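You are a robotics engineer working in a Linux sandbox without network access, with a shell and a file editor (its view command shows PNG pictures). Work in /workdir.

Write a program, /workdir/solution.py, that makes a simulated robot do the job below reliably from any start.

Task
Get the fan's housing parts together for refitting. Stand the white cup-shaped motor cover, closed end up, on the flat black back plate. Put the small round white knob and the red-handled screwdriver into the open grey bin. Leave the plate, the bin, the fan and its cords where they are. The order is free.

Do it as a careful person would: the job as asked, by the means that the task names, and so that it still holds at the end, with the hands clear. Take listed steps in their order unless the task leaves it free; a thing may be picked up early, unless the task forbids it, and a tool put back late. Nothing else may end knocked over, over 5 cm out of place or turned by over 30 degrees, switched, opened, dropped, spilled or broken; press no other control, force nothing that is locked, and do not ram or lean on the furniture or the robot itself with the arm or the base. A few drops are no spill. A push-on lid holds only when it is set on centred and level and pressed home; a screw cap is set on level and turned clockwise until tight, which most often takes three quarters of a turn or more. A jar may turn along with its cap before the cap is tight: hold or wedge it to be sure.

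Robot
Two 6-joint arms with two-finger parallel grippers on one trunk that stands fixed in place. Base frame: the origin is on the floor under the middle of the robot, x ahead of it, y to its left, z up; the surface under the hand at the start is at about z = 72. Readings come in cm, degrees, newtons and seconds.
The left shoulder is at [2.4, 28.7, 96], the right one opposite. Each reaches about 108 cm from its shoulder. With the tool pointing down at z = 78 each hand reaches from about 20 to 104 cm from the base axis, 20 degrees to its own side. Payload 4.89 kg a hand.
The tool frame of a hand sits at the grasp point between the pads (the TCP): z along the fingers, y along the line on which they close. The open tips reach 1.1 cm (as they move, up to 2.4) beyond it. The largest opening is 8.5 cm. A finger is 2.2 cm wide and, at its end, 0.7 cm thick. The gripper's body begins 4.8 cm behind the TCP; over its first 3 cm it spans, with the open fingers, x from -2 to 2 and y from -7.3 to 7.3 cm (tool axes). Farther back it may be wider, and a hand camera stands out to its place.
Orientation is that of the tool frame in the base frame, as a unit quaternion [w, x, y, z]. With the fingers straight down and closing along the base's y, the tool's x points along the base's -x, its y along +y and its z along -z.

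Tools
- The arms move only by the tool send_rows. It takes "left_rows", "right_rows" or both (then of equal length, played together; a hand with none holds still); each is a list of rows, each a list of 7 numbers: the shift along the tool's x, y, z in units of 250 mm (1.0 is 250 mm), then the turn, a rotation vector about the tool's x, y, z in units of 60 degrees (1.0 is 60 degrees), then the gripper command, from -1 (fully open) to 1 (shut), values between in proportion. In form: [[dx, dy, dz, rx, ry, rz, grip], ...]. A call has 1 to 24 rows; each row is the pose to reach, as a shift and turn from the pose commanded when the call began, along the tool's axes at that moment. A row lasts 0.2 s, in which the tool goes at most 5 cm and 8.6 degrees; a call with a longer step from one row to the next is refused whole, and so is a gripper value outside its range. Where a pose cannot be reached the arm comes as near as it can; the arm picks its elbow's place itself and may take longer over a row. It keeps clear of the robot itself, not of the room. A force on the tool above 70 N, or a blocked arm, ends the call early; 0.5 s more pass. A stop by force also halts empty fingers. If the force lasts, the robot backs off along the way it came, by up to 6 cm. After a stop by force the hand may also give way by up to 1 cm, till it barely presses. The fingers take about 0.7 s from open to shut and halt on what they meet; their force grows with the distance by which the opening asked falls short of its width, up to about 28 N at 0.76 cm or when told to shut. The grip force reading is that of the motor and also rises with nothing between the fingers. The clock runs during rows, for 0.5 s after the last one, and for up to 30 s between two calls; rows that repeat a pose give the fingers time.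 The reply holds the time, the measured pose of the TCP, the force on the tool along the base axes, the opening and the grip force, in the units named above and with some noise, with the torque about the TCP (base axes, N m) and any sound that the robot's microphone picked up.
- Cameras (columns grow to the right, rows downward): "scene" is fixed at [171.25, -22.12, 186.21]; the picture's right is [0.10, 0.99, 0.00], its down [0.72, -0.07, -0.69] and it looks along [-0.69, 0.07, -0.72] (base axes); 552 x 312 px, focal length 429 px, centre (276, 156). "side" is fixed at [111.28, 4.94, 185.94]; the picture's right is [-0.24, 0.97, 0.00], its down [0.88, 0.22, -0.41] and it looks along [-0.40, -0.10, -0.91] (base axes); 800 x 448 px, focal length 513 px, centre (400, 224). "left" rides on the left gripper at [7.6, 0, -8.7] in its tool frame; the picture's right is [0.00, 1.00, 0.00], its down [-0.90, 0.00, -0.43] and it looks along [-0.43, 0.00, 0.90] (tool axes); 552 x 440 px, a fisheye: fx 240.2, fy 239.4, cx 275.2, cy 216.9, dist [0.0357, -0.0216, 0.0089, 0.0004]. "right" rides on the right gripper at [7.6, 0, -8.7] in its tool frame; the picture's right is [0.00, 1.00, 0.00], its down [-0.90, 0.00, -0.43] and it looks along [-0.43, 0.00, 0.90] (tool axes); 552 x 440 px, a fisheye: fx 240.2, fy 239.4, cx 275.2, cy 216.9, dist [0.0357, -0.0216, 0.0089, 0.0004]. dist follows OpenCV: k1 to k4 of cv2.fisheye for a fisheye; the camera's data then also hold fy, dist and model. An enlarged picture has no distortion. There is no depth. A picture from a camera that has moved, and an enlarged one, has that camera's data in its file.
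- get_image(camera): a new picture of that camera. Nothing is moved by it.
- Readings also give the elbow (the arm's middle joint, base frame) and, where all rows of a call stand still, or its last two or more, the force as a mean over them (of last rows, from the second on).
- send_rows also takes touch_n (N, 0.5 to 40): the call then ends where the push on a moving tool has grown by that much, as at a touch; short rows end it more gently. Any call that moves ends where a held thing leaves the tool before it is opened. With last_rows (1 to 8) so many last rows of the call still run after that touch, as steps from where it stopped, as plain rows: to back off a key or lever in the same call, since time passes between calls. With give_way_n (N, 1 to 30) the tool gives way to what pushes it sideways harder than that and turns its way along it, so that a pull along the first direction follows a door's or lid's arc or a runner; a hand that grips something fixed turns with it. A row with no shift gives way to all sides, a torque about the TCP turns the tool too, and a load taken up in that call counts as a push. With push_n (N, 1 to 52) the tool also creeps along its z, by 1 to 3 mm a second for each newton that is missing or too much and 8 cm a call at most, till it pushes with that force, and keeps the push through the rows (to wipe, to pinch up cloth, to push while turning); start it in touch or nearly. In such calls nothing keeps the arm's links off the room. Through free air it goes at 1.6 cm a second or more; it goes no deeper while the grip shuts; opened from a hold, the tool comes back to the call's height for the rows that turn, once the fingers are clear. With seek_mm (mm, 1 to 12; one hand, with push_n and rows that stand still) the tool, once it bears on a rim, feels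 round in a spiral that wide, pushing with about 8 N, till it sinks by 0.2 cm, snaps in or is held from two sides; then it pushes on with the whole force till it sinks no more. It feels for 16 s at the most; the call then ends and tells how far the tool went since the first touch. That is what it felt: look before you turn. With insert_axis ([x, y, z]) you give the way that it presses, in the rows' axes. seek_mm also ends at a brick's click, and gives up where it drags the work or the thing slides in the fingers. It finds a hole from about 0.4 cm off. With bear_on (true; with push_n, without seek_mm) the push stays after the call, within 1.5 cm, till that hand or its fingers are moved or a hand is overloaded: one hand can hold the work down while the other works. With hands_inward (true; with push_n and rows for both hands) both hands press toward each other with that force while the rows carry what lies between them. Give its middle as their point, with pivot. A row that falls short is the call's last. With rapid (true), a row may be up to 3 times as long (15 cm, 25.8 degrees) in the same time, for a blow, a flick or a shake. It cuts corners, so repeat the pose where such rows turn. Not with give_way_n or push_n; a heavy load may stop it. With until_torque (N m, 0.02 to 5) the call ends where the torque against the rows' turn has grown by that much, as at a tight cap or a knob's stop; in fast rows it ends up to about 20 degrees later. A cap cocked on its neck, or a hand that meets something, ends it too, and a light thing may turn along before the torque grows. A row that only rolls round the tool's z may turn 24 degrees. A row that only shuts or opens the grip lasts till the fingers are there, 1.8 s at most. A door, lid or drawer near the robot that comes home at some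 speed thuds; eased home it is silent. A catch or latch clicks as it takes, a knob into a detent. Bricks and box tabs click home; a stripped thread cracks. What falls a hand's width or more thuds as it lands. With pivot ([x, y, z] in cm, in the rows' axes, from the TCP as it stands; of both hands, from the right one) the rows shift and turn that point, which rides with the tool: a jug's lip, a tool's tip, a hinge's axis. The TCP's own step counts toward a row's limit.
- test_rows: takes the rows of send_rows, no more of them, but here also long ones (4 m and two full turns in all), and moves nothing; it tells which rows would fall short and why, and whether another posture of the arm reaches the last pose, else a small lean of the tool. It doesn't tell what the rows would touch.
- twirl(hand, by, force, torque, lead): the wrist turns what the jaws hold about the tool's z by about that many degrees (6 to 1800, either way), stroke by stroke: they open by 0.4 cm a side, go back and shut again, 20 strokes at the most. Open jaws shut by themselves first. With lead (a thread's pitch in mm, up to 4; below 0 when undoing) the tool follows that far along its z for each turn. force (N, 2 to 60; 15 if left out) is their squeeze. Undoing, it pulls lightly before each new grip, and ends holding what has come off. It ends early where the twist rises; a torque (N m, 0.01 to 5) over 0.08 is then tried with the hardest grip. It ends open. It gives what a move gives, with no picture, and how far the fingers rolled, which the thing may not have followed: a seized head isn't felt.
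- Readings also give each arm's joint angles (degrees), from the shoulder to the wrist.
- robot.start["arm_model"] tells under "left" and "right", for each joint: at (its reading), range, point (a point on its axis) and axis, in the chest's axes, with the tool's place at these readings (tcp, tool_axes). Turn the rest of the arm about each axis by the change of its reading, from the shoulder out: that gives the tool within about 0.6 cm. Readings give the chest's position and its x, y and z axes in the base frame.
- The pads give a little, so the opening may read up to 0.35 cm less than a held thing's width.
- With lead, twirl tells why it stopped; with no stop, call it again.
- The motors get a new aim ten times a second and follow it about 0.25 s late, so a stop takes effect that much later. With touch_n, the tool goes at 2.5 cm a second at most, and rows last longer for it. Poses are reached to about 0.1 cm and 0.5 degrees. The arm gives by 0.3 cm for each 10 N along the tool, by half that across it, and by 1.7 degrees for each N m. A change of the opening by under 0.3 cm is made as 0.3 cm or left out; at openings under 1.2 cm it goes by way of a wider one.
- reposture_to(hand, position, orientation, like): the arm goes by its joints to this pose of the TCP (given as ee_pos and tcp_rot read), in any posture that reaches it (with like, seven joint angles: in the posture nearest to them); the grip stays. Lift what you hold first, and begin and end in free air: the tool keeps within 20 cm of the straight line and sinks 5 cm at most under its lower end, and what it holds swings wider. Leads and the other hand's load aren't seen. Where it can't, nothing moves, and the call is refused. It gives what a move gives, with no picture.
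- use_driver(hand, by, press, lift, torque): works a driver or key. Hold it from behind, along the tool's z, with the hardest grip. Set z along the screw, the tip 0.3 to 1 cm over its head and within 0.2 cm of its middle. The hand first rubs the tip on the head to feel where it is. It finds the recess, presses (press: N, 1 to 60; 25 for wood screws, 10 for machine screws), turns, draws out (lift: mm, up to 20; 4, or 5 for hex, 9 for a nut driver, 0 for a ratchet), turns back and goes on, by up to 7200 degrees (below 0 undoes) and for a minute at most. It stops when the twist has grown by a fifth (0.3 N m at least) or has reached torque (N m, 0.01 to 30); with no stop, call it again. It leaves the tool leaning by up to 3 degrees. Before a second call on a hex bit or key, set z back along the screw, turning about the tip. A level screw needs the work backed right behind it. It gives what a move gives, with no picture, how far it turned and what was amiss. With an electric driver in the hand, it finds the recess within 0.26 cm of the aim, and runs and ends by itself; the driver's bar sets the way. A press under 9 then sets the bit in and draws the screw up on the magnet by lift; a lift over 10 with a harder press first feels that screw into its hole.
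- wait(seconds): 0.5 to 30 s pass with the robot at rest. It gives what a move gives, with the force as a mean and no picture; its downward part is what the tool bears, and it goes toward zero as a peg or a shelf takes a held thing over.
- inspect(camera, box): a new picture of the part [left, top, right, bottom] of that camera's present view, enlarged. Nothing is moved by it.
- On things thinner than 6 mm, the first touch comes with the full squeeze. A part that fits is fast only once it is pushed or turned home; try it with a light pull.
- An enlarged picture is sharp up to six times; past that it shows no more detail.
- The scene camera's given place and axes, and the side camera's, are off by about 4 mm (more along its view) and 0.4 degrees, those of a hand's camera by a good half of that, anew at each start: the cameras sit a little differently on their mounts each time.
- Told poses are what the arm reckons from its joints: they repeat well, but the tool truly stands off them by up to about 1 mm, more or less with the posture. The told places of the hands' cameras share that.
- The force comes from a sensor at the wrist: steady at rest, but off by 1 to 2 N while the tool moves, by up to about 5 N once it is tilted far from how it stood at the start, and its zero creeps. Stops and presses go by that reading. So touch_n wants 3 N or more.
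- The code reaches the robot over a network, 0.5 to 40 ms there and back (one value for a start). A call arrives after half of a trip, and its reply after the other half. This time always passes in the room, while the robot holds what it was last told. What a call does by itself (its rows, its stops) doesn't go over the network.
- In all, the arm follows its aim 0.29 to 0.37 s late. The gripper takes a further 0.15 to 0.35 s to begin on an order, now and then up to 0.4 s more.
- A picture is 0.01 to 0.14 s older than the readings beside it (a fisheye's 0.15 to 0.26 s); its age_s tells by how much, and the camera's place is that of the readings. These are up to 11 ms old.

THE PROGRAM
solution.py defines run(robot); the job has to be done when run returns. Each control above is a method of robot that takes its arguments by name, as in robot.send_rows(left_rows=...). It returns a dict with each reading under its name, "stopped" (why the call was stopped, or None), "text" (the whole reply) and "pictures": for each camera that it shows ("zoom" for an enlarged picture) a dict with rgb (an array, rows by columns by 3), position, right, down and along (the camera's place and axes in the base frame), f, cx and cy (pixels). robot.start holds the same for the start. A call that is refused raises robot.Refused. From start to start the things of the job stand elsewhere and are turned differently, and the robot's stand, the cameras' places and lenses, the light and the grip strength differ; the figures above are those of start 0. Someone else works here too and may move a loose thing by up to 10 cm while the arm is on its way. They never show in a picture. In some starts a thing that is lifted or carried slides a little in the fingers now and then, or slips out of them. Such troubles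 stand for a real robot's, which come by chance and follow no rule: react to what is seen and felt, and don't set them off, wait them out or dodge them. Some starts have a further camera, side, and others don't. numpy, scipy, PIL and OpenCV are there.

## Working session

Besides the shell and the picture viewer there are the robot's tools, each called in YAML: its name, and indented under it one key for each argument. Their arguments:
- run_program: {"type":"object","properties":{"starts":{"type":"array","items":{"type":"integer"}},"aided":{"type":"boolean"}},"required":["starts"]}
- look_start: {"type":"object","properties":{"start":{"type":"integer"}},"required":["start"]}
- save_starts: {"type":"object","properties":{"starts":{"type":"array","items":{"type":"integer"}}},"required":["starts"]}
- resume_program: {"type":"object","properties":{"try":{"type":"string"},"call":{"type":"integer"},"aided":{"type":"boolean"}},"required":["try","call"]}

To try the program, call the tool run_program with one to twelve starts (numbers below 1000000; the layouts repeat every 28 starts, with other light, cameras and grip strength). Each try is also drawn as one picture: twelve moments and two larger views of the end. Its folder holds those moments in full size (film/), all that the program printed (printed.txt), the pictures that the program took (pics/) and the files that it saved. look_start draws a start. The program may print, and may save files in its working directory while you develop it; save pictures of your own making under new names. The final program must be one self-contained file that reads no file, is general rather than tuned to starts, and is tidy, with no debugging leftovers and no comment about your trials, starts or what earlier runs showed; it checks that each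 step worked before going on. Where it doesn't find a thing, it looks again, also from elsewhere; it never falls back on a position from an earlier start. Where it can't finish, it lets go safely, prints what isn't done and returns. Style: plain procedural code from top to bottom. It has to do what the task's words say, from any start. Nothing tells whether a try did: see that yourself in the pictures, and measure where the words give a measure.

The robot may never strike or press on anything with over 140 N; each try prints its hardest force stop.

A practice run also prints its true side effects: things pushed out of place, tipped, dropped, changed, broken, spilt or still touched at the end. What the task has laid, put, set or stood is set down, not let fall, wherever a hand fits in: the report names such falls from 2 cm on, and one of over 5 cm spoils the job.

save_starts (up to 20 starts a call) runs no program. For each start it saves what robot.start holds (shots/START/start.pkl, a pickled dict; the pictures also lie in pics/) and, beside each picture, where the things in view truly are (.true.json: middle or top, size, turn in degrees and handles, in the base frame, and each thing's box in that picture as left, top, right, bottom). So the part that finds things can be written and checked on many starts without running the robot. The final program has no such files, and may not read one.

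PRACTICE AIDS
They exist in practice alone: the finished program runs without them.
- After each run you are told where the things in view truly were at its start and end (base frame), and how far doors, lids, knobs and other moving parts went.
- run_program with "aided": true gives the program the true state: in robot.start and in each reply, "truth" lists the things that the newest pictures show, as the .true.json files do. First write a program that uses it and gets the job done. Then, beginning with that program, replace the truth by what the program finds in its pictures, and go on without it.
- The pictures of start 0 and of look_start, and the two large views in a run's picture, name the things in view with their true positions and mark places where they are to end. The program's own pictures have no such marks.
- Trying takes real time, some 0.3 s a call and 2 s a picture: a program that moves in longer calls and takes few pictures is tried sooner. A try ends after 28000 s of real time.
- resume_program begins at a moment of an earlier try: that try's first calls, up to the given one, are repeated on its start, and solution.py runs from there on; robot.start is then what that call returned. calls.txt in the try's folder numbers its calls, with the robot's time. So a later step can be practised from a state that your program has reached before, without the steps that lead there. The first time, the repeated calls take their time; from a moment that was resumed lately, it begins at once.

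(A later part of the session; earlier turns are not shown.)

```bash
cd /workdir && cat src/c_move.py src/d_bin.py
```

```text
# ---------------------------------------------------------------- moving
# The rig is a dict with the robot, its last readings, the openings asked and the cameras' shifts.

def stance(azimuth, lean):
    """Tool axes with the camera toward the azimuth and the wrist leaning that way."""
    return turn(UP, azimuth + 180.0) @ turn([0, 1, 0], -lean) @ FINGERS_DOWN


def tool(rig, hand):
    w, x, y, z = rig["readings"][hand + "_tcp_rot"]
    return np.array(rig["readings"][hand + "_ee_pos"], float), Rotation.from_quat([x, y, z, w]).as_matrix()


def opening(rig, hand):
    return rig["readings"][hand + "_gripper_width"]


def force(rig, hand):
    return np.array(rig["readings"][hand + "_contact_force"], float)


def play(rig, paths, touch=None):
    """Send each hand along its list of (shift, turn) in the base frame; tells whether a touch ended that."""
    call = {} if touch is None else {"touch_n": touch}
    for hand, path in paths.items():
        axes = tool(rig, hand)[1]
        grip = 1.0 - 2.0 * rig["asked"][hand] / FULL_OPENING
        call[hand + "_rows"] = [[*map(float, shift @ axes / 25.0), *map(float, rotation @ axes / 60.0), grip]
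                                for shift, rotation in path]
    rig["readings"] = rig["robot"].send_rows(**call)
    stopped = rig["readings"]["stopped"]
    if stopped and not (touch and "as much as was asked" in stopped):
        raise RuntimeError(stopped)
    return bool(stopped)


def tilt_and_spin(axes):
    """Tool axes as a tilt vector and a spin, counted from the middle of the wrist's range."""
    pivot = np.cross(-UP, axes[:, 2])
    tilt = normalised(pivot) * math.degrees(math.atan2(np.linalg.norm(pivot), -axes[2, 2]))
    return np.r_[tilt, bearing(-(turn(tilt, -1.0) @ axes)[:, 0])]


def move(rig, goals, step=4.0, touch=None):
    """Take hands straight to their (place, axes); tells whether a touch ended that."""
    while True:
        ways = {}
        for hand, (place, axes) in goals.items():
            here, now = tool(rig, hand)
            ways[hand] = place - here, now, tilt_and_spin(now), tilt_and_spin(axes) - tilt_and_spin(now)
        count = math.ceil(max(max(np.linalg.norm(shift) / step, (np.linalg.norm(change[:3]) + abs(change[3])) / 8.0, 1)
                              for shift, _, _, change in ways.values()))
        paths = {hand: [] for hand in goals}
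        for share in np.minimum(np.arange(1, min(count + 1, 20) + 1) / count, 1.0):
            for hand, (shift, now, begin, change) in ways.items():
                angles = begin + share * change
                rotation = turn(angles[:3], 1.0) @ turn(UP, angles[3]) @ FINGERS_DOWN @ now.T
                paths[hand].append((share * shift, Rotation.from_matrix(rotation).as_rotvec(degrees=True)))
        if play(rig, paths, touch):
            return True
        for hand, path in paths.items():
            if np.linalg.norm(tool(rig, hand)[0] - goals[hand][0] + ways[hand][0] - path[-1][0]) > 1.0:
                raise RuntimeError(f"the {hand} hand fell short of its goal")
        if count <= 20:
            return False


def nudge(rig, shifts, step=1.0, touch=None):
    """Shift hands from where they were last told to be, which keeps a squeeze between them."""
    count = int(np.clip(math.ceil(max(map(np.linalg.norm, shifts.values())) / step), 1, 22))
    shares = np.minimum(np.arange(1, count + 3) / count, 1.0)
    return play(rig, {hand: [(share * shift, np.zeros(3)) for share in shares] for hand, shift in shifts.items()}, touch)


def set_opening(rig, hand, width):
    rig["asked"][hand] = width
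    nudge(rig, {hand: np.zeros(3)})


def rise(rig, hand, z):
    place, axes = tool(rig, hand)
    if place[2] < z - 0.5:
        move(rig, {hand: (at_height(place, z), axes)}, step=2.5)


def park(rig, hand):
    rise(rig, hand, CLEAR_HEIGHT)
    move(rig, {hand: (np.array(PARKED[hand]), FINGERS_DOWN)})


# ---------------------------------------------------------------- looking

def look(rig, hand):
    place, axes = tool(rig, hand)
    picture = dict(rig["robot"].get_image(camera=hand)["pictures"][hand])
    picture["position"] = picture["position"] + axes @ rig["camera shift"][hand]
    return make_view(picture, place, axes, opening(rig, hand))


def hide(view, points):
    """Leave out of a view the part that these points enclose."""
    cv2.fillConvexPoly(view["free"], cv2.convexHull(np.stack(project(view, points), -1).astype(np.int32)), 0.0)


def drum(foot, radius, height):
    return np.vstack([foot + radius * heading(np.arange(0.0, 360.0, 20.0)) + z * UP for z in (0.0, height)])


def sight(shape, views, near, span=12.0, z=None, least=None):
    """The shape's pose if the views show it near that place, else None."""
    pose, score = search(shape, views, near[:2] - span, near[:2] + span, z)
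    return pose if score >= (least or shape["least"]) else None


def find(rig, hand, shape):
    """Search the table from one lookout after another."""
    rise(rig, hand, CLEAR_HEIGHT)
    for x, y, z, lean in LOOKOUTS[hand]:
        move(rig, {hand: (np.array([x, y, z]), stance(180.0, lean))})
        pose = sight(shape, [look(rig, hand)], np.array([x + 14.0 + lean, y]), 33.0)
        if pose is not None:
            return pose
    raise RuntimeError(f"the {shape['name']} is nowhere in sight")


def home_in(rig, hand, shape, pose, hover, tolerance):
    """Follow a thing to the tool pose hover(pose), until a picture from there shows it where expected."""
    for _ in range(6):
        move(rig, {hand: hover(pose)}, step=3.0)
        pose, expected = sight(shape, [look(rig, hand)], pose), pose
        if pose is None:
            raise RuntimeError(f"the {shape['name']} is not where it was")
        if apart(pose, expected) < tolerance and abs(wrap(pose[3] - expected[3])) < 8.0:
            return pose
    raise RuntimeError(f"the {shape['name']} does not keep still")


def frame_of(pose):
    """The origin and axes of a thing's own frame."""
    return placed(pose[None], np.zeros((1, 3)))[0, 0], placed(pose[None], np.eye(3), shift=False)[0].T


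# ---------------------------------------------------------------- the screwdriver and the knob

def view_bin(rig, box):
    """The bin's pose and a picture of it from straight above, past whatever the right hand holds."""
    for _ in range(4):
        origin, axes = frame_of(box)
        move(rig, {"right": (at_height(origin + 8.0 * axes[:, 0], 99.0), stance(box[3] + 180.0, -12.0))})
        view = look(rig, "right")
        if rig["load"] is not None:
            place, axes = tool(rig, "right")
            hide(view, place + rig["load"] @ axes.T)
        box, expected = sight(BIN, [view], box), box
        if box is None:
            raise RuntimeError("the bin is not where it was")
        if apart(box, expected) < 2.5:
            return box, view
    raise RuntimeError("the bin does not keep still")


def lies_in_bin(shape, box, view):
    origin, axes = frame_of(box)
    pose = sight(shape, [view], box, 11.0, shape["z"] - TABLE + origin[2] + BIN_FLOOR, 0.55)
    return pose is not None and bool(np.all(np.abs((pose[:3] - origin) @ axes)[:2] < [BIN_HALF_LENGTH - 2, BIN_HALF_WIDTH - 1]))


def screwdriver_grasp(place, axes, back=0.0):
    """The tool pose for a screwdriver with this origin and these axes, drawn back along the fingers."""
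    axes = axes @ stance(180.0, 16.0)
    return place - (1.0 + back) * axes[:, 2], axes


def knob_grasp(pose, box, above=0.0):
    """The tool pose for the knob, with the camera and the wrist turned away from the bin."""
    origin, axes = frame_of(box)
    offset = (pose[:3] - origin) @ axes * [1, 1, 0]
    half = np.array([BIN_HALF_LENGTH, BIN_HALF_WIDTH, 0.0])
    away = axes @ (offset - np.clip(offset, -half, half))
    gap = np.linalg.norm(away)
    azimuth = np.clip(bearing(away) % 360.0, 40.0, 320.0) if gap < 12.0 else 90.0
    return pose[:3] + (3.2 + above) * UP, stance(azimuth, np.interp(gap, [4.0, 8.0], [12.0, 2.0]))


def check_hold(rig, shape):
    if abs(opening(rig, "right") - shape["width"]) > 0.7:
        raise RuntimeError(f"the {shape['name']} is not in the fingers")


def pick_up(rig, shape, pose, box):
    if shape is SCREWDRIVER:
        def grasp(pose, back):
            return screwdriver_grasp(*frame_of(pose), back)
    else:
        def grasp(pose, back):
            return knob_grasp(pose, box, back)
    rig["asked"]["right"] = shape["approach"]
    pose = home_in(rig, "right", shape, pose, lambda pose: grasp(pose, 17.0), 3.0)
    pose = home_in(rig, "right", shape, pose, lambda pose: grasp(pose, 7.0), 0.5)
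    rig["way out"] = grasp(pose, 17.0)
    if move(rig, {"right": grasp(pose, 0.0)}, step=1.0, touch=4.0):
        raise RuntimeError(f"the fingers met something on the way to the {shape['name']}")
    set_opening(rig, "right", 0.0)
    check_hold(rig, shape)
    rig["load"], rig["taken from"] = shape["load"], grasp(pose, 0.0)
    move(rig, {"right": grasp(pose, 4.0)}, step=1.0)
    move(rig, {"right": grasp(pose, 17.0)}, step=2.5)
    rig["way out"] = None
    check_hold(rig, shape)


def set_in_bin(rig, shape, box):
    """The screwdriver goes in slantwise, past the ledge on the back wall, and the knob beside it."""
    origin, axes = frame_of(box)
    floor = origin + BIN_FLOOR * axes[:, 2]
    if shape is SCREWDRIVER:
        slant = axes @ turn(UP, -19.0)
        place, tool_axes = screwdriver_grasp(floor + axes @ [10.4, -5.9, 1.55] - 15.9 * slant[:, 0], slant)
        way = [(-1.4, 0, 14.5), (-1.4, 0, 8.0), (0, 0, 6.0), (0, 0, 1.0)]
    else:
        place, tool_axes = floor + axes @ [-1.5, 3.0, 3.2], axes @ turn([0, 1, 0], -10.0) @ stance(90.0, 0.0)
        way = [(0, 0, 15.0), (0, 0, 1.0)]
    above = place + axes @ way[0], tool_axes
    move(rig, {"right": above}, step=3.0)
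    check_hold(rig, shape)
    rig["way out"] = above
    for offset in way[1:] + [(0, 0, -1.0)]:
        if move(rig, {"right": (place + axes @ offset, tool_axes)}, step=0.4 if offset[2] < 0 else 1.5, touch=4.0):
            break
    if (tool(rig, "right")[0] - place) @ axes[:, 2] > 1.8:
        raise RuntimeError(f"the {shape['name']} met something on its way into the bin")
    check_hold(rig, shape)
    set_opening(rig, "right", opening(rig, "right") + 1.3)
    rig["load"] = None
    move(rig, {"right": above}, step=2.0)
    rig["way out"] = None


def back_out(rig):
    """After a mishap: put back what the right hand still holds, and draw it out into the open."""
    holding = rig["load"] is not None and opening(rig, "right") > 1.5
    if not holding:
        rig["load"] = None
        set_opening(rig, "right", min(FULL_OPENING, max(rig["asked"]["right"], opening(rig, "right") + 1.3)))
    if rig["way out"] is not None:
        move(rig, {"right": rig["way out"]}, step=2.0)
        rig["way out"] = None
    if holding:
        place, axes = rig["taken from"]
        move(rig, {"right": (place + 17.0 * UP, axes)}, step=3.0)
        move(rig, {"right": (place - 0.3 * UP, axes)}, step=1.0, touch=4.0)
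        rig["load"] = None
        set_opening(rig, "right", min(FULL_OPENING, opening(rig, "right") + 1.5))
    rise(rig, "right", CLEAR_HEIGHT)


def bring_to_bin(rig, shape):
    for attempt in range(ATTEMPTS + 1):
        try:
            rig["asked"]["right"] = FULL_OPENING
            if rig["bin"] is None:
                rig["bin"] = find(rig, "right", BIN)
            box, rig["bin"] = rig["bin"], None
            rig["bin"], view = view_bin(rig, box)
            if lies_in_bin(shape, rig["bin"], view):
                return True
            if attempt < ATTEMPTS:
                pick_up(rig, shape, find(rig, "right", shape), rig["bin"])
                rig["bin"] = view_bin(rig, rig["bin"])[0]
                set_in_bin(rig, shape, rig["bin"])
        except (RuntimeError, rig["robot"].Refused) as trouble:
            print(f"{shape['name']}: {trouble}")
            back_out(rig)
    return False
```

```bash
cd /workdir && cat src/e_cover.py dev/hooks.py dev/mk.sh dev/fits.py; ls runs dev
```

```text
# ---------------------------------------------------------------- the cover

def gap_to_plate(place, plate):
    """The room between the foot of a cover standing at that place and the plate."""
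    shares = np.linspace(0.0, 1.0, 15)
    middles = plate[:2] - shares[:, None] * PLATE_LENGTH * heading(plate[3])[:2]
    radii = PLATE_WIDE + shares * (PLATE_NARROW - PLATE_WIDE)
    return float(np.min(np.linalg.norm(middles - place[:2], axis=1) - radii)) - COVER_FOOT


def beside(cover, azimuth, distance, above=0.0):
    return cover[:3] + distance * heading(azimuth) + (HOLD_HEIGHT + above) * UP


def view_plate(rig, plate, cover=None):
    """The plate's pose from straight above, leaving out what the cover hides."""
    for _ in range(4):
        middle = plate[:3] - 6.0 * heading(plate[3])
        move(rig, {"right": (at_height(middle + [5.0, 0, 0], 101.0), stance(180.0, -12.0))})
        view = look(rig, "right")
        if cover is not None:
            hide(view, drum(cover[:3], 5.9, COVER_HEIGHT))
        plate, expected = sight(PLATE, [view], plate), plate
        if plate is None:
            raise RuntimeError("the plate is not where it was")
        if apart(plate, expected) < 2.5:
            return plate
    raise RuntimeError("the plate does not keep still")


def slide_cover(rig, cover, plate):
    """Push the cover toward the plate in the fork of the open left hand, which leans over it to spare the wall."""
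    def course(cover):
        return np.clip(bearing(plate - cover), -130.0, -90.0)

    def behind(cover, above, distance=5.6):
        azimuth = course(cover) + 195.0
        return beside(cover, azimuth, distance, above), stance(azimuth + 180.0, 15.0)

    cover = home_in(rig, "left", COVER, cover, lambda cover: behind(cover, 16.0), 3.0)
    cover = home_in(rig, "left", COVER, cover, lambda cover: behind(cover, 8.0), 0.6)
    if move(rig, {"left": behind(cover, 0.0)}, step=1.0, touch=4.0):
        raise RuntimeError("the fingers met something on the way to the cover")
    way = heading(course(cover))
    length = next(length for length in np.arange(0.0, 60.0, 0.5) if length > 59.0 or gap_to_plate(cover[:3] + length * way, plate) < 3.5
                  or (plate - cover)[:3] @ way < length + 6.0)
    place, axes = behind(cover, 0.0, 4.3)
    if move(rig, {"left": (place, axes)}, step=0.5, touch=5.0) or move(rig, {"left": (place + length * way, axes)}, step=0.8, touch=5.0):
        raise RuntimeError("the cover caught on something")
    cover = cover + np.r_[length * way, 0, 0]
    move(rig, {"left": (place + length * way + 1.5 * heading(bearing(place - cover[:3] + length * way)), axes)}, step=0.7)
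    rise(rig, "left", CLEAR_HEIGHT + 4.0)
    return cover


def squeeze(rig, idle):
    """How hard the hands press on the cover between them."""
    return (force(rig, "left") - idle["left"] - force(rig, "right") + idle["right"]) @ heading(HOLD_AZIMUTH) / 2


def close_in(rig, idle, room):
    """Bring the hands together by at most room each, until they squeeze firmly."""
    while (missing := SQUEEZE - squeeze(rig, idle)) > 2.0:
        step = min(0.25, missing / 30.0)
        room -= step
        if room < 0:
            raise RuntimeError("the cover is not between the hands")
        nudge(rig, {"left": -step * heading(HOLD_AZIMUTH), "right": step * heading(HOLD_AZIMUTH)})


def carry_cover(rig, cover, plate):
    """Lift the cover between the open fingers of both hands and stand it on the plate's wide end."""
    def left(cover, above):
        return beside(cover, HOLD_AZIMUTH, 5.4, above), stance(HOLD_AZIMUTH, 12.0)

    def right(cover, above):
        return beside(cover, HOLD_AZIMUTH + 180.0, 6.0, above), stance(HOLD_AZIMUTH + 180.0, 35.0)

    cover = home_in(rig, "left", COVER, cover, lambda cover: left(cover, 16.0), 3.0)
    for _ in range(5):
        move(rig, {"left": left(cover, 8.0), "right": right(cover, 8.0)}, step=3.0)
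        cover, expected = sight(COVER, [look(rig, "left"), look(rig, "right")], cover), cover
        if cover is None or apart(cover, expected) < 0.6:
            break
    if cover is None or apart(cover, expected) >= 0.6:
        raise RuntimeError("the cover is not where it was")
    if move(rig, {"left": left(cover, 0.0), "right": right(cover, 0.0)}, step=1.0, touch=4.0):
        raise RuntimeError("the fingers met something on the way to the cover")
    nudge(rig, {"left": np.zeros(3), "right": np.zeros(3)})
    idle = {hand: force(rig, hand) for hand in HANDS}
    rig["between hands"] = True
    close_in(rig, idle, 2.2)
    lift = TABLE + 2.2 - cover[2]
    nudge(rig, {hand: lift * UP for hand in HANDS}, step=0.5)
    way = at_height(plate - cover, 0.0)
    legs = math.ceil(np.linalg.norm(way) / 6.0)
    for _ in range(legs):
        close_in(rig, idle, 0.25)
        nudge(rig, {hand: way / legs for hand in HANDS})
    close_in(rig, idle, 0.25)
    release_cover(rig)


def release_cover(rig):
    """Lower the cover until it stands, part the hands and raise them."""
    if rig["between hands"]:
        rig["between hands"] = False
        weight = sum(force(rig, hand)[2] for hand in HANDS)
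        while sum(force(rig, hand)[2] for hand in HANDS) < weight + 2.5 and tool(rig, "left")[0][2] > TABLE + HOLD_HEIGHT - 0.3:
            nudge(rig, {hand: -0.2 * UP for hand in HANDS})
        nudge(rig, {"left": 2.0 * heading(HOLD_AZIMUTH), "right": -2.0 * heading(HOLD_AZIMUTH)}, step=0.3)
    move(rig, {hand: (at_height(tool(rig, hand)[0], max(tool(rig, hand)[0][2], CLEAR_HEIGHT)), tool(rig, hand)[1]) for hand in HANDS}, step=2.0)


def stands_on_plate(rig, plate):
    park(rig, "left")
    move(rig, {"right": (at_height(plate[:3] + [5.0, 0, 0], 103.0), stance(180.0, -12.0))})
    cover = sight(COVER, [look(rig, "right")], plate, 6.0, TABLE + PLATE_SEAT)
    return cover is not None and apart(cover, view_plate(rig, plate, cover)) < 1.2


def bring_to_plate(rig):
    for _ in range(ATTEMPTS):
        try:
            park(rig, "right")
            cover, plate = find(rig, "left", COVER), find(rig, "left", PLATE)
            park(rig, "left")
            plate = view_plate(rig, plate, cover)
            if gap_to_plate(cover, plate) > 7.0:
                park(rig, "right")
                cover = slide_cover(rig, cover, plate)
                park(rig, "left")
                plate = view_plate(rig, plate, cover)
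            move(rig, {"right": (at_height(beside(cover, HOLD_AZIMUTH + 180.0, 22.0), 101.0), stance(HOLD_AZIMUTH + 180.0, 35.0))})
            carry_cover(rig, cover, plate)
            if stands_on_plate(rig, plate):
                return True
        except (RuntimeError, rig["robot"].Refused) as trouble:
            print(f"motor cover: {trouble}")
            release_cover(rig)
    return False


# ---------------------------------------------------------------- the job

def run(robot):
    rig = {"robot": robot, "readings": robot.start, "asked": dict.fromkeys(HANDS, FULL_OPENING), "camera shift": {},
           "bin": None, "load": None, "taken from": None, "way out": None, "between hands": False}
    for hand in HANDS:
        rig["camera shift"][hand] = camera_shift(robot.start["pictures"][hand], *tool(rig, hand))
    park(rig, "left")
    undone = [shape["name"] for shape in (SCREWDRIVER, KNOB) if not bring_to_bin(rig, shape)]
    if not bring_to_plate(rig):
        undone.append(COVER["name"])
    for hand in HANDS:
        park(rig, hand)
    print("Not done: " + ", ".join(undone) if undone else "Done.")


# ================= DEV HOOKS
import pickle as _pk, time as _tm
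np.set_printoptions(precision=2, suppress=True, linewidth=200)
_LOG = []; _T = {}; _R = {}
_play, _look, _search, _run = play, look, search, run
def _f(v, n=1): return '[' + ' '.join(f'{x:.{n}f}' for x in v) + ']'
def play(rig, paths, touch=None):
    import sys
    who = [sys._getframe(i).f_code.co_name for i in (1, 2, 3)]
    try: return _play(rig, paths, touch)
    finally:
        r = rig['readings']
        _LOG.append(('move', who, {k: v for k, v in r.items() if k not in ('pictures', 'truth', 'text')}, dict(_T)))
        _R['f'].write(f"{r['time']:.1f} {who[2]}/{who[1]} " + ' '.join(f"{h[0].upper()}{_f(r[h+'_ee_pos'])} F{_f(r[h+'_contact_force'])} w{r[h+'_gripper_width']}" for h in paths) + f" {(r['stopped'] or '')[:160]}\n"); _R['f'].flush()
def look(rig, hand):
    robot = rig['robot']; got = {}
    class P:
        def get_image(self, camera):
            got['r'] = robot.get_image(camera=camera); return got['r']
    v = _look(dict(rig, robot=P()), hand)
    _T.update({t['name']: t for t in got['r'].get('truth', [])})
    v['n'] = len(_LOG)
    _LOG.append(('look', hand, dict({k: x for k, x in v.items() if k in got['r']['pictures'][hand]}, tool=(*tool(rig, hand), opening(rig, hand))), dict(_T)))
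    return v
def _true(shape):
    t = _T.get({'knob': 'speed knob', 'bin': 'parts bin', 'screwdriver': 'cross-head screwdriver'}.get(shape['name'], shape['name']))
    if not t: return None
    c = np.array(t['centre']); yaw = t['yaw'] - 90
    if shape is PLATE: return np.r_[(c + 6.05 * heading(yaw))[:2], 72, yaw, 0]
    if shape is SCREWDRIVER: return np.r_[(c - 5.0 * heading(yaw))[:2], c[2] + .25, yaw, t['tilt'] - 90]
    if shape is BIN: return np.r_[c[0], c[1] + 0.39, 72, yaw + 180, 3.6]
    return np.r_[c[:2], t['foot_top_z'][0], 0, t['tilt']]
def search(shape, views, *a, **k):
    t0 = _tm.time(); p, s = _search(shape, views, *a, **k); q = _true(shape)
    e = '' if p is None or q is None else ' err ' + _f([*(p - q)[:3], wrap((p - q)[3]), (p - q)[4]], 2)
    _LOG.append(('fit', shape['name'], [v.get('n') for v in views], p, s, a, k, q))
    _R['f'].write(f"      see#{len(_LOG)-1} {shape['name']} {None if p is None else _f(p)} score {s:.2f}{e} {_tm.time()-t0:.1f}s\n"); _R['f'].flush()
    return p, s
def run(robot):
    _LOG.clear(); _T.clear(); _R['f'] = open('trace.txt', 'w')
    _T.update({t['name']: t for t in robot.start.get('truth', [])})
    try: _run(robot)
    finally: _pk.dump((robot.start['arm_model'], _LOG), open('log.pkl', 'wb'))
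#!/bin/bash
cd /workdir; cat src/[a-z]_*.py > solution.py; [ "$1" = final ] || cat dev/hooks.py >> solution.py; python -m py_compile solution.py && wc -l solution.py
# usage: fits.py rundir id id ...   draws logged fits
import sys
exec(open('/workdir/dev/ev.py').read().split("\nif __name__")[0])
SH={s['name']:s for s in (KNOB,COVER,PLATE,SCREWDRIVER,BIN)}
def rd(d): return pickle.load(open(d+'/log.pkl','rb'))[1]
def VV(L,n): c=L[n][2]; return make_view(c,*c['tool'])
if __name__=='__main__':
    ims=[]
    for a in sys.argv[1:]:
        if not a.isdigit(): L=rd(glob.glob('/workdir/runs/'+a)[0]); continue
        e=L[int(a)]
        for n in e[2]:
            v=VV(L,n); im=v['rgb'][...,::-1].copy()
            if e[7] is not None: im=draw(v,SH[e[1]],e[7],im)
            if e[3] is not None: im=draw(v,SH[e[1]],e[3],im,(0,0,255))
            cv2.putText(im,f'{a} {e[1]} {e[4]:.2f}',(3,14),0,0.5,(0,255,255),1); ims.append(im)
    W=min(3,len(ims))
    while len(ims)%W: ims.append(ims[0]*0)
    cv2.imwrite('/workdir/dev/t.png',np.vstack([np.hstack(ims[i:i+W]) for i in range(0,len(ims),W)]))
dev:
dump.py
e1.py
e2.py
e3.py
e4.py
e5.py
e6.py
ev.py
fits.py
hooks.py
lib0.py
list.py
m_left_0.png
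m_left_1.png
m_left_2.png
m_left_3.png
m_right_0.png
m_right_1.png
m_right_2.png
m_right_3.png
m_scene_0.png
m_scene_1.png
m_scene_2.png
m_side_0.png
m_side_1.png
m_side_2.png
m_side_3.png
m_side_4.png
meas.py
meas2.py
mk.sh
mont.py
ortho.py
t.png
t1.py
t2.py
t3.py
tile.py

runs:
003_start0
004_start0
005_start0
006_start0
007_start15
008_start15
010_start31
010_start32
010_start35
010_start36
010_start37
010_start38
011_start28
012_start29
012_start30
012_start33
012_start34
012_start39
012_start40
```

```bash
cd /workdir && cat dev/ev.py dev/t2.py dev/lib0.py dev/list.py; ls shots | head -40; ls runs/012_start33 runs/012_start33/pics runs/012_start33/film; cat runs/012_start33/trace.txt | head -120
```

```text
import pickle,glob,time,sys
exec(open('/workdir/src/a_head.py').read()); exec(open('/workdir/src/b_see.py').read())
np.set_printoptions(precision=2,suppress=True,linewidth=200)
def true_pose(shape,T):
    n={'knob':'speed knob','bin':'parts bin','screwdriver':'cross-head screwdriver'}.get(shape['name'],shape['name']); t=T[n]; c=np.array(t['centre']); yaw=t['yaw']-90
    if shape is PLATE: return np.r_[(c+6.05*heading(yaw))[:2],72,yaw,0]
    if shape is SCREWDRIVER: return np.r_[(c-5.0*heading(yaw))[:2],73.55,yaw,0]
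    if shape is BIN: return np.r_[c[0],c[1]+0.39,72,yaw+180,3.6]
    return np.r_[c[:2],72,0,0]
def load(d):
    L={t:(c,T) for t,c,T in pickle.load(open(d+'/log.pkl','rb'))}
    sh={h:camera_shift(L[h+'1'][0],*L[h+'1'][0]['tool'][:2]) for h in 'LR'}
    for t,(c,T) in L.items():
        if c.get('tool'): c['position']=c['position']+c['tool'][1]@sh['L' if t[0]=='L' or t.startswith('cover') else 'R']
    return L
def V(L,t): c=L[t][0]; return make_view(c,*c['tool'])
def err(p,q):
    if p is None: return None
    e=p-q; e[3]=wrap(e[3]); return e[[0,1,3,4]]
def draw(view,shape,pose,im=None,col=(0,255,0)):
    if im is None:
        im=view['rgb'][...,::-1].copy(); im[view['free']==0]=im[view['free']==0]//2+np.array([60,0,0],np.uint8)
    u,v=project(view,silhouette(shape,pose[None],view['position'])[0][0])
    for a,b in zip(u,v): cv2.circle(im,(int(round(a)),int(round(b))),1,col,-1)
    return im
def sheet(ims,cols,size=400,f='/workdir/dev/t.png'):
    o=[]
    for im in ims:
        k=size/max(im.shape[:2]); im=cv2.resize(im,None,fx=k,fy=k,interpolation=cv2.INTER_AREA); c=np.zeros((size,size,3),np.uint8); c[:im.shape[0],:im.shape[1]]=im; o.append(c)
    while len(o)%cols: o.append(o[0]*0)
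    cv2.imwrite(f,np.vstack([np.hstack(o[i:i+cols]) for i in range(0,len(o),cols)]))
if __name__=='__main__':
    D=sorted(glob.glob('runs/010_*')); Ls=[load(d) for d in D]
    for shape,sets in ((BIN,['R1','bin','binz']),(SCREWDRIVER,['R2','sd17','sd8','sd8z']),(KNOB,['R1','knob20','knob9','knob9z']),(PLATE,['L1','plate','platez']),(COVER,['L1 L2','cover22','cover13','cover13z'])):
        for tags in sets:
            out=[]; t0=time.time()
            for L in Ls:
                vs=[V(L,t) for t in tags.split()]; q=true_pose(shape,L[tags.split()[0]][1])
                lo,hi=(q[:2]-12.2,q[:2]+12) if tags[0].islower() else (((35,-60),(110,10)) if tags[0]=='R' else ((33,-25),(88,68)))
                p,s=search(shape,vs,lo,hi); e=err(p,q); out.append(f'{s:.2f}['+' '.join(f'{x:.2f}' if i<2 else f'{x:.1f}' for i,x in enumerate(e) if shape['steps'][[0,1,3,4][i]])+']' if p is not None else 'none')
            print(shape['name'][:5],tags,f'{(time.time()-t0)/len(Ls):.1f}s',*out)
exec(open('/workdir/dev/ev.py').read().split("\nif __name__")[0])
from scipy.optimize import minimize
D=sorted(glob.glob('runs/010_*')); Ls=[load(d) for d in D]
def opt(shape,make,x,tags,skip=(),free=None,slacks=(0.3,0.15,0.1)):
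    data=[([V(L,t) for t in tags],true_pose(shape,L[tags[0]][1])) for i,L in enumerate(Ls) if i not in skip]
    x=np.array(x,float)
    for sl in slacks:
        def cost(y):
            shape.update(make(*y)); return -np.mean([match(shape,[v],q[None],sl)[0] for vs,q in data for v in vs])
        for it in range(3):
            for i in range(len(x)):
                ds=np.arange(-4,5)*sl/3; cs=[cost(x+np.eye(len(x))[i]*d) for d in ds]; x[i]+=ds[np.argmin(cs)]
        print(shape['name'],sl,x,-cost(x))
    return x
def mkbin(xf,xb,y,z,xl,zl,ff,fb,fy):
    return dict(outline=np.vstack([line([xf,-y,z],[xb,-y,z],16),line([xb,-y,z],[xb,y,z],14),line([xb,y,z],[xf,y,z],16),line([xl,y-1,zl],[xl,1-y,zl],10),
      line([xf,y,z],[xf,y-1,z],3),line([xf,1-y,z],[xf,-y,z],3),
      line([ff,-fy,.4],[fb,-fy,.4],10),line([fb,-fy,.4],[fb,fy,.4],8),line([fb,fy,.4],[ff,fy,.4],10),line([ff,fy,.4],[ff,-fy,.4],8)]))
if __name__=='__main__':
    x=opt(BIN,mkbin,[-11.6,11.75,7.5,12.5,-11.7,6.7,-10.8,10.3,6.5],['binz','bin','R1','R2'])
    ims=[]
    for L in Ls:
        v=V(L,'binz'); q=true_pose(BIN,L['binz'][1]); p,s=search(BIN,[v],q[:2]-12,q[:2]+12)
        print(err(p,q),s)
        im=draw(v,BIN,q); im=draw(v,BIN,p,im,(0,0,255)); ims.append(im)
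    sheet(ims,3,600)
import numpy as np, cv2, pickle, math
from scipy.spatial.transform import Rotation as Rot

def q2R(q): return Rot.from_quat([q[1],q[2],q[3],q[0]]).as_matrix()
def R2q(R):
    x,y,z,w=Rot.from_matrix(R).as_quat(); return [w,x,y,z]
DOWN=np.array([[-1.,0,0],[0,1,0],[0,0,-1]])
def Rz(a): return Rot.from_euler('z',a,degrees=True).as_matrix()
def Ry(a): return Rot.from_euler('y',a,degrees=True).as_matrix()
def Rx(a): return Rot.from_euler('x',a,degrees=True).as_matrix()
S={}
def init(robot):
    S['robot']=robot; S['r']=robot.start; S['grip']={'left':-1.,'right':-1.}
def pose(h): return np.array(S['r'][h+'_ee_pos'],float), q2R(S['r'][h+'_tcp_rot'])
def move(h,p,R=None,grip=None,step=4.0,turn=8.0,hold=0,**kw):
    robot=S['robot']
    if grip is not None: S['grip'][h]=grip
    while True:
        p0,R0=pose(h)
        R1=R0 if R is None else R
        d=R0.T@(np.array(p,float)-p0); rv=Rot.from_matrix(R0.T@R1).as_rotvec(degrees=True)
        n=max(1,math.ceil(np.linalg.norm(d)/step),math.ceil(np.linalg.norm(rv)/turn))
        rows=[[*(d*k/n/25),*(rv*k/n/60),S['grip'][h]] for k in range(1,min(n,24)+1)]
        rows+= [rows[-1]]*min(hold,24-len(rows))
        rows=[[float(v) for v in r] for r in rows]
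        S['r']=robot.send_rows(**{h+'_rows':rows},**kw)
        if n<=24 or S['r']['stopped']: break
    return S['r']
def show(h,tag=''):
    r=S['r']; print(tag,r['time'],r[h+'_ee_pos'],r[h+'_tcp_rot'],'F',r[h+'_contact_force'],'T',r[h+'_torque'],'w',r[h+'_gripper_width'],r[h+'_gripper_force'],r[h+'_joint angles'],r['stopped'])
def truth(name):
    t=S['r'].get('truth') or S['robot'].start['truth']
    if isinstance(t,dict): t=t['things']
    for x in t:
        if x['name']==name: return x
def project(c,P):
    d=np.asarray(P,float)-c['position']; x=d@c['right']; y=d@c['down']; z=d@c['along']
    if c.get('model')=='fisheye':
        r=np.hypot(x,y)+1e-9; t=np.arctan2(r,z); k=c['dist']
        td=t*(1+k[0]*t**2+k[1]*t**4+k[2]*t**6+k[3]*t**8)
        return np.stack([c['cx']+c['f']*td*x/r,c['cy']+c['fy']*td*y/r],-1)
    return np.stack([c['cx']+c['f']*x/z,c['cy']+c.get('fy',c['f'])*y/z],-1)
SHOTS={}
def snap(name,cam,P=None,rad=10):
    robot=S['robot']
    c=robot.get_image(camera=cam)['pictures'][cam]
    SHOTS[name]=c
    if P is not None:
        u,v=project(c,P); s=c['f']*rad/np.linalg.norm(np.array(P)-c['position'])
        H,W=c['rgb'].shape[:2]
        z=robot.inspect(camera=cam,box=[int(max(0,u-s)),int(max(0,v-s)),int(min(W,u+s)),int(min(H,v+s))])['pictures']['zoom']
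        SHOTS[name+'z']=z
    pickle.dump(SHOTS,open('shots.pkl','wb'))
def aim(h,campos,target,up):
    a=np.array(target,float)-campos; a/=np.linalg.norm(a)
    r=np.cross(a,up); r/=np.linalg.norm(r); d=np.cross(a,r)
    Ct=np.array([[0,1,0],[-.903,0,-.43],[-.43,0,.903]]).T
    R=Rot.from_matrix(np.c_[r,d,a]@Ct.T).as_matrix()
    return np.array(campos)-R@np.array([7.6,0,-8.7]),R
def frame(az,tilt,cam_out=True):
    """tool leaning by tilt toward azimuth az (its back end is there); camera on that side if cam_out"""
    R=Rz(az+180)@Ry(-tilt)@DOWN
    return R if cam_out else R@Rz(180)
def move2(tg,step=4.0,turn=8.0,hold=0,**kw):
    robot=S['robot']
    while True:
        D={}
        for h,(p,R) in tg.items():
            p0,R0=pose(h); D[h]=(R0.T@(np.array(p,float)-p0),Rot.from_matrix(R0.T@R).as_rotvec(degrees=True))
        n=max([1]+[math.ceil(max(np.linalg.norm(d)/step,np.linalg.norm(rv)/turn)) for d,rv in D.values()])
        a={}
        for h,(d,rv) in D.items():
            rows=[[*(d*k/n/25),*(rv*k/n/60),S['grip'][h]] for k in range(1,min(n,24)+1)]
            rows+= [rows[-1]]*min(hold,24-len(rows)); a[h+'_rows']=np.array(rows).tolist()
        S['r']=robot.send_rows(**a,**kw)
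        if n<=24 or S['r']['stopped']: break
    return S['r']
def shift(D,Rs,step=1.0,hold=0,**kw):
    n=max([1]+[math.ceil(np.linalg.norm(d)/step) for d in D.values()]); a={}
    for h,d in D.items():
        d=Rs[h].T@np.array(d,float)
        rows=[[*(d*k/n/25),0,0,0,S['grip'][h]] for k in range(1,n+1)]; rows+=[rows[-1]]*hold
        a[h+'_rows']=np.array(rows).tolist()
    S['r']=S['robot'].send_rows(**a,**kw); return S['r']
def both(tag):
    r=S['r']; print(tag,r['time'],'L',r['left_ee_pos'],r['left_contact_force'],r['left_torque'],r['left_gripper_width'],'R',r['right_ee_pos'],r['right_contact_force'],r['right_torque'],r['right_gripper_width'],r['stopped'])
def look(name,cam='scene'):
    r=S['robot'].get_image(camera=cam)
    for t in r.get('truth',[]):
        if t['name']==name: print('   truth',t['centre'],t.get('yaw'),t.get('tilt')); return t
def G(w): return 1-2*w/8.5
def unit(az): return np.array([np.cos(np.radians(az)),np.sin(np.radians(az)),0])
def fk(h,r=None):
    r=r or S['r']; m=S['robot'].start['arm_model'][h]; q=np.array(r[h+'_joint angles'])-m['at']
    R=np.eye(3); t=np.zeros(3); P=[]
    for a,p,ax in zip(q,m['point'],m['axis']):
        P.append(R@p+t+[0,0,96]); 
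        Q=Rot.from_rotvec(np.array(ax)*a,degrees=True).as_matrix(); t=R@(p-Q@p)+t; R=R@Q
    return np.array(P)
import json,pickle,glob
for s in range(28):
    T={}
    for f in glob.glob(f'shots/{s}/pics/*.true.json'):
        for t in json.load(open(f))['things']: T[t['name']]=t
    d=pickle.load(open(f'shots/{s}/start.pkl','rb'))
    print(s,d['left_ee_pos'],d['right_ee_pos'],d['chest position'],list(d['pictures']),d['pictures']['scene']['position'],d['pictures']['scene']['f'])
    for n,t in sorted(T.items()): print('    ',n,t.get('centre',t.get('top')),t.get('yaw'),t.get('tilt'),t.get('foot_top_z'), '' if 'size' in t else t)
0
1
10
11
12
13
14
15
16
17
18
19
2
20
21
22
23
24
25
26
27
3
4
5
6
7
8
9
runs/012_start33:
calls.txt
film
film.png
log.pkl
pics
printed.txt
solution.py
trace.txt

runs/012_start33/film:
00_0s.png
01_20s.png
02_41s.png
03_55s.png
04_75s.png
05_93s.png
06_114s.png
07_139s.png
08_167s.png
09_187s.png
10_221s.png
11_250s.png

runs/012_start33/pics:
000_left.json
000_left.png
000_right.json
000_right.png
000_scene.json
000_scene.png
000_side.json
000_side.png
003_right.json
003_right.png
006_right.json
006_right.png
008_right.json
008_right.png
011_right.json
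011_right.png
013_right.json
013_right.png
021_right.json
021_right.png
033_right.json
033_right.png
035_right.json
035_right.png
037_right.json
037_right.png
040_right.json
040_right.png
042_right.json
042_right.png
051_right.json
051_right.png
054_right.json
054_right.png
056_right.json
056_right.png
059_right.json
059_right.png
061_right.json
061_right.png
070_right.json
070_right.png
073_right.json
073_right.png
075_right.json
075_right.png
078_right.json
078_right.png
080_right.json
080_right.png
089_right.json
089_right.png
091_right.json
091_right.png
093_right.json
093_right.png
096_right.json
096_right.png
098_right.json
098_right.png
107_right.json
107_right.png
110_left.json
110_left.png
112_left.json
112_left.png
116_right.json
116_right.png
119_left.json
119_left.png
122_left.json
122_left.png
132_right.json
132_right.png
135_left.json
135_left.png
138_left.json
138_left.png
139_right.json
139_right.png
169_right.json
169_right.png
172_right.json
172_right.png
2.7 run/park L[48.0 30.0 112.0] F[0.1 -0.4 0.4] w8.52 
4.8 bring_to_bin/find R[52.0 -26.0 112.0] F[-0.5 -0.2 0.7] w8.52 
      see#3 bin [57.6 -44.7 72.0 1.1 3.8] score 0.63 err [0.21 -0.03 0.00 0.06 0.25] 0.7s
7.9 bring_to_bin/view_bin R[65.6 -44.6 99.0] F[-0.8 0.7 0.7] w8.52 
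      see#6 bin [57.6 -44.8 72.0 1.1 4.2] score 0.63 err [0.21 -0.08 0.00 0.12 0.55] 0.5s
      see#7 screwdriver None score 0.00 0.0s
10.8 bring_to_bin/find R[51.9 -26.0 112.0] F[0.2 -0.1 0.3] w8.52 
      see#10 screwdriver [83.0 -24.8 73.5 2.8 0.0] score 0.73 err [0.47 -0.13 0.00 -0.20 -3.00] 0.2s
14.3 pick_up/home_in R[78.0 -25.1 90.8] F[-0.4 0.5 1.3] w5.2 
      see#13 screwdriver [82.7 -24.8 73.5 3.1 0.0] score 0.65 err [0.23 -0.13 0.00 0.10 -3.00] 0.1s
16.2 pick_up/home_in R[80.5 -24.9 81.2] F[-0.2 0.5 1.4] w5.24 
      see#16 screwdriver [82.6 -24.7 73.5 3.1 0.0] score 0.59 err [0.07 -0.08 0.00 0.10 -3.00] 0.2s
20.2 bring_to_bin/pick_up R[82.4 -24.8 74.5] F[-0.5 0.6 1.2] w5.24 
22.6 pick_up/set_opening R[82.3 -24.8 74.6] F[1.0 0.9 3.4] w3.12 
24.2 bring_to_bin/pick_up R[81.2 -24.8 78.3] F[0.1 0.6 -0.6] w3.12 
26.4 bring_to_bin/pick_up R[77.6 -25.1 90.8] F[0.2 0.9 -0.3] w3.12 
28.7 bring_to_bin/view_bin R[65.7 -44.6 99.1] F[-0.2 0.7 -0.9] w3.12 
      see#23 bin [57.4 -46.0 72.0 1.2 -2.5] score 0.43 err [0.03 -1.25 0.00 0.25 -6.15] 0.4s
31.2 bring_to_bin/set_in_bin R[51.0 -45.9 89.7] F[0.8 -0.1 -0.1] w3.12 
34.7 bring_to_bin/set_in_bin R[51.2 -46.3 83.3] F[0.1 -0.2 0.3] w3.12 
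36.6 bring_to_bin/set_in_bin R[52.5 -46.3 81.2] F[0.2 0.2 0.0] w3.12 
39.5 bring_to_bin/set_in_bin R[52.6 -46.6 76.2] F[0.0 0.8 0.1] w3.12 
41.1 bring_to_bin/set_in_bin R[52.5 -46.5 75.3] F[0.9 0.7 0.4] w3.12 stopped in row 5 (right hand): the force on the tool changed by as much as was asked
42.8 set_in_bin/set_opening R[52.5 -46.5 75.3] F[0.6 0.1 1.0] w4.39 
45.3 bring_to_bin/set_in_bin R[51.1 -46.1 89.7] F[0.5 0.2 0.7] w4.39 
47.4 bring_to_bin/view_bin R[65.3 -45.7 99.1] F[-0.8 0.2 -0.1] w8.48 
      see#33 bin [57.6 -44.8 72.0 1.1 3.2] score 0.56 err [0.16 -0.19 0.00 0.06 -0.45] 0.4s
      see#34 screwdriver [52.6 -46.8 74.3 343.1 0.0] score 0.69 err [-0.13 -0.07 0.27 0.10 -4.00] 0.1s
49.1 bring_to_bin/view_bin R[65.6 -44.7 99.0] F[-0.9 0.1 0.6] w8.48 
      see#37 bin [57.6 -44.8 72.0 1.2 3.2] score 0.55 err [0.20 -0.20 0.00 0.25 -0.45] 0.4s
      see#38 knob [57.8 -43.9 72.8 0.0 0.0] score 0.41 err [10.71 -13.00 0.77 0.00 0.00] 0.0s
51.8 bring_to_bin/find R[51.9 -26.0 112.0] F[0.2 0.2 0.1] w8.48 
      see#41 knob [46.6 -30.5 72.0 0.0 0.0] score 0.59 err [-0.53 0.41 0.00 0.00 0.00] 0.2s
55.4 pick_up/home_in R[46.7 -30.6 92.2] F[-0.2 0.3 0.8] w8.48 
      see#44 knob [47.0 -31.0 72.0 0.0 0.0] score 0.75 err [-0.06 -0.15 0.00 0.00 0.00] 0.1s
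57.2 pick_up/home_in R[47.0 -31.0 82.2] F[-0.1 -0.1 0.8] w8.48 
      see#47 knob [47.1 -30.8 72.0 0.0 0.0] score 0.64 err [-0.01 0.05 0.00 0.00 0.00] 0.3s
61.1 bring_to_bin/pick_up R[47.1 -30.9 75.2] F[0.2 0.2 0.5] w8.48 
63.5 pick_up/set_opening R[47.1 -30.9 75.2] F[0.2 0.4 0.7] w0.0 
65.2 back_out/set_opening R[47.1 -30.9 75.2] F[0.2 0.1 0.6] w1.27 
67.9 bring_to_bin/back_out R[47.1 -30.9 92.1] F[-0.1 -0.1 -0.6] w1.27 
69.0 back_out/rise R[47.1 -30.9 94.1] F[-0.3 -0.1 -0.3] w1.27 
72.5 bring_to_bin/view_bin R[65.7 -44.6 99.0] F[-0.1 0.6 -0.2] w8.52 
      see#55 bin [57.6 -44.8 72.0 1.1 3.2] score 0.56 err [0.20 -0.22 0.00 0.06 -0.35] 0.4s
      see#56 knob [58.1 -44.0 72.8 0.0 0.0] score 0.39 err [10.35 -20.05 0.78 0.00 -180.00] 0.1s
75.2 bring_to_bin/find R[52.0 -25.9 112.0] F[-0.1 0.1 0.0] w8.52 
      see#59 knob [47.7 -24.2 72.0 0.0 0.0] score 0.80 err [0.01 -0.28 0.00 0.00 -180.00] 0.2s
78.8 pick_up/home_in R[47.7 -24.3 92.2] F[0.1 0.0 0.6] w8.52 
      see#62 knob [47.7 -23.6 72.0 0.0 0.0] score 0.50 err [0.01 0.26 0.00 0.00 -180.00] 0.1s
80.7 pick_up/home_in R[47.6 -23.6 82.2] F[0.0 0.5 0.5] w8.52 
      see#65 knob [47.6 -22.9 72.0 0.0 0.0] score 0.61 err [-0.12 1.01 0.00 0.00 -180.00] 0.1s
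82.0 pick_up/home_in R[47.6 -22.9 82.2] F[-0.1 0.2 0.5] w8.52 
      see#68 knob [47.7 -22.8 72.0 0.0 0.0] score 0.60 err [0.03 1.06 0.00 0.00 -180.00] 0.1s
85.8 bring_to_bin/pick_up R[47.7 -22.9 75.2] F[-0.3 0.4 0.6] w8.52 
88.5 pick_up/set_opening R[47.8 -22.8 75.5] F[1.0 0.2 9.0] w0.88 
90.7 back_out/set_opening R[47.8 -22.8 75.5] F[0.1 0.6 0.7] w2.16 
93.4 bring_to_bin/back_out R[47.7 -22.8 91.9] F[-0.3 -0.1 0.1] w2.16 
94.5 back_out/rise R[47.6 -22.8 94.0] F[-0.5 0.5 -0.3] w2.16 
98.0 bring_to_bin/view_bin R[65.5 -44.8 99.1] F[-0.6 0.0 0.5] w8.48 
      see#76 bin [57.6 -44.8 72.0 1.2 3.1] score 0.58 err [0.15 -0.23 0.00 0.25 -0.45] 0.4s
      see#77 knob [57.7 -43.9 72.8 0.0 0.0] score 0.41 err [10.01 -20.03 0.77 0.00 -180.00] 0.1s
100.8 bring_to_bin/find R[52.0 -25.9 111.9] F[0.1 0.6 0.2] w8.48 
      see#80 knob [47.7 -24.1 72.0 0.0 0.0] score 0.79 err [0.02 -0.23 0.00 0.00 -180.00] 0.2s
104.4 pick_up/home_in R[47.8 -24.0 92.2] F[-0.2 0.3 0.6] w8.48 
      see#83 knob [47.7 -23.6 72.0 0.0 0.0] score 0.54 err [0.04 0.29 0.00 0.00 -180.00] 0.1s
106.2 pick_up/home_in R[47.6 -23.7 82.2] F[-0.3 0.1 0.6] w8.48 
      see#86 knob [47.7 -22.8 72.0 0.0 0.0] score 0.62 err [-0.01 1.05 0.00 0.00 -180.00] 0.1s
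107.5 pick_up/home_in R[47.7 -22.8 82.2] F[-0.1 0.2 0.5] w8.48 
      see#89 knob [47.8 -22.8 72.0 0.0 0.0] score 0.59 err [0.10 1.14 0.00 0.00 -180.00] 0.1s
111.4 bring_to_bin/pick_up R[47.8 -22.8 75.2] F[0.0 0.4 1.1] w8.48 
113.9 pick_up/set_opening R[47.9 -22.7 75.5] F[0.0 0.6 8.7] w0.88 
116.1 back_out/set_opening R[47.9 -22.7 75.5] F[0.6 0.2 0.5] w2.2 
118.8 bring_to_bin/back_out R[47.7 -22.7 91.9] F[0.1 0.7 0.0] w2.2 
119.9 back_out/rise R[47.7 -22.8 94.0] F[0.0 0.5 -0.3] w2.2 
123.4 bring_to_bin/view_bin R[65.6 -44.6 99.0] F[-0.9 0.6 0.5] w8.52 
      see#97 bin [57.6 -44.9 72.0 1.2 3.0] score 0.57 err [0.24 -0.24 0.00 0.25 -0.60] 0.3s
      see#98 knob [58.0 -44.0 72.8 0.0 0.0] score 0.39 err [10.19 -20.33 0.75 0.00 -180.00] 0.0s
126.1 bring_to_bin/find R[52.0 -26.0 112.0] F[0.1 0.1 -0.2] w8.52 
      see#101 knob [47.9 -24.0 72.0 0.0 0.0] score 0.79 err [0.06 -0.26 0.00 0.00 -180.00] 0.2s
129.7 pick_up/home_in R[47.8 -24.0 92.3] F[-0.2 0.5 0.6] w8.52 
      see#104 knob [48.0 -23.4 72.0 0.0 0.0] score 0.52 err [0.15 0.29 0.00 0.00 -180.00] 0.1s
131.5 pick_up/home_in R[48.0 -23.4 82.2] F[-0.3 0.4 0.9] w8.52 
      see#107 knob [47.9 -22.6 72.0 0.0 0.0] score 0.62 err [0.10 1.08 0.00 0.00 -180.00] 0.1s
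132.8 pick_up/home_in R[47.8 -22.6 82.2] F[0.3 0.2 0.6] w8.52 
      see#110 knob [48.0 -22.6 72.0 0.0 0.0] score 0.59 err [0.18 1.13 0.00 0.00 -180.00] 0.1s
136.7 bring_to_bin/pick_up R[48.0 -22.6 75.2] F[0.2 0.1 0.6] w8.52 
139.4 pick_up/set_opening R[48.0 -22.6 75.2] F[-0.3 1.1 0.9] w0.88 
141.3 back_out/set_opening R[48.0 -22.6 75.2] F[-0.2 1.1 1.1] w2.2 
144.0 bring_to_bin/back_out R[48.1 -22.5 92.2] F[-0.4 0.5 -0.5] w2.2 
145.1 back_out/rise R[48.1 -22.5 94.0] F[0.1 0.0 -0.2] w2.2 
148.6 bring_to_bin/view_bin R[65.7 -44.6 99.1] F[-1.1 0.7 0.5] w8.48 
      see#118 bin [57.6 -44.8 72.0 1.1 3.1] score 0.58 err [0.15 -0.22 0.00 0.06 -0.50] 0.4s
      see#119 knob [58.0 -44.0 72.8 0.0 0.0] score 0.39 err [10.13 -20.38 0.76 0.00 -180.00] 0.1s
151.4 bring_to_plate/park R[48.1 -30.0 112.0] F[0.4 -0.4 0.1] w8.48 
152.8 bring_to_plate/find L[52.0 25.9 112.0] F[-0.4 0.4 0.0] w8.52 
      see#123 motor cover [48.0 18.5 72.0 0.0 0.0] score 0.48 err [-0.26 -0.09 0.00 0.00 0.00] 0.3s
154.2 bring_to_plate/find L[52.0 26.1 112.0] F[-0.1 0.4 0.3] w8.52 
      see#126 back plate [44.9 -4.7 72.0 188.2 0.0] score 0.80 err [-0.01 0.25 0.00 0.25 0.00] 0.4s
156.0 bring_to_plate/park L[48.1 29.9 111.9] F[0.3 -0.2 0.0] w8.52 
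158.5 bring_to_plate/view_plate R[55.7 -3.8 100.9] F[-0.3 0.1 0.5] w8.48 
      see#130 back plate [45.0 -5.2 72.0 188.6 0.0] score 0.89 err [0.08 -0.27 0.00 0.62 0.00] 0.2s
161.2 bring_to_plate/park R[48.1 -30.0 112.0] F[0.2 0.3 0.4] w8.48 
165.1 slide_cover/home_in L[47.2 24.1 99.5] F[-0.1 0.7 0.7] w8.52 
      see#134 motor cover [48.3 18.3 72.0 0.0 0.0] score 0.69 err [-0.01 -0.26 0.00 0.00 0.00] 0.2s
166.9 slide_cover/home_in L[47.6 23.9 91.5] F[0.0 0.5 0.8] w8.52 
      see#137 motor cover [48.4 18.4 72.0 0.0 0.0] score 0.80 err [0.05 -0.21 0.00 0.00 0.00] 0.2s
171.3 bring_to_plate/slide_cover L[47.7 23.9 83.5] F[-0.2 0.5 1.1] w8.52 
172.8 bring_to_plate/slide_cover L[47.9 22.7 83.5] F[0.2 0.7 0.0] w8.52 
176.7 bring_to_plate/slide_cover L[46.8 15.2 83.5] F[0.3 0.7 0.7] w8.52 
178.2 bring_to_plate/slide_cover L[46.6 16.7 83.5] F[-0.1 0.1 0.2] w8.52 
180.3 slide_cover/rise L[46.6 16.7 98.0] F[0.0 0.3 0.1] w8.52 
184.0 bring_to_plate/park L[48.0 30.0 112.0] F[0.3 -0.1 -0.2] w8.52 
186.5 bring_to_plate/view_plate R[55.9 -4.3 101.0] F[-0.1 0.2 0.1] w8.48 
      see#146 back plate [44.9 -5.2 72.0 188.7 0.0] score 0.89 err [-0.01 -0.23 0.00 0.69 0.00] 0.2s
190.6 run/bring_to_plate R[43.5 -10.7 101.0] F[-0.5 3.1 1.1] w8.48 
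194.5 carry_cover/home_in L[48.1 16.3 99.6] F[0.3 0.9 0.0] w8.52 
      see#150 motor cover [47.4 10.8 72.0 0.0 0.0] score 0.65 err [0.13 -0.13 0.00 0.00 0.00] 0.2s
197.1 bring_to_plate/carry_cover L[48.3 16.1 91.5] F[0.5 0.2 0.2] w8.52 R[46.3 4.9 91.5] F[-1.5 2.3 1.5] w8.48 
      see#154 motor cover [47.4 10.8 72.0 0.0 0.0] score 0.58 err [0.13 -0.06 0.00 0.00 0.00] 0.4s
201.7 bring_to_plate/carry_cover L[48.3 16.1 83.5] F[0.4 0.0 0.4] w8.52 R[46.4 4.9 83.5] F[-0.9 2.7 1.6] w8.48 
```

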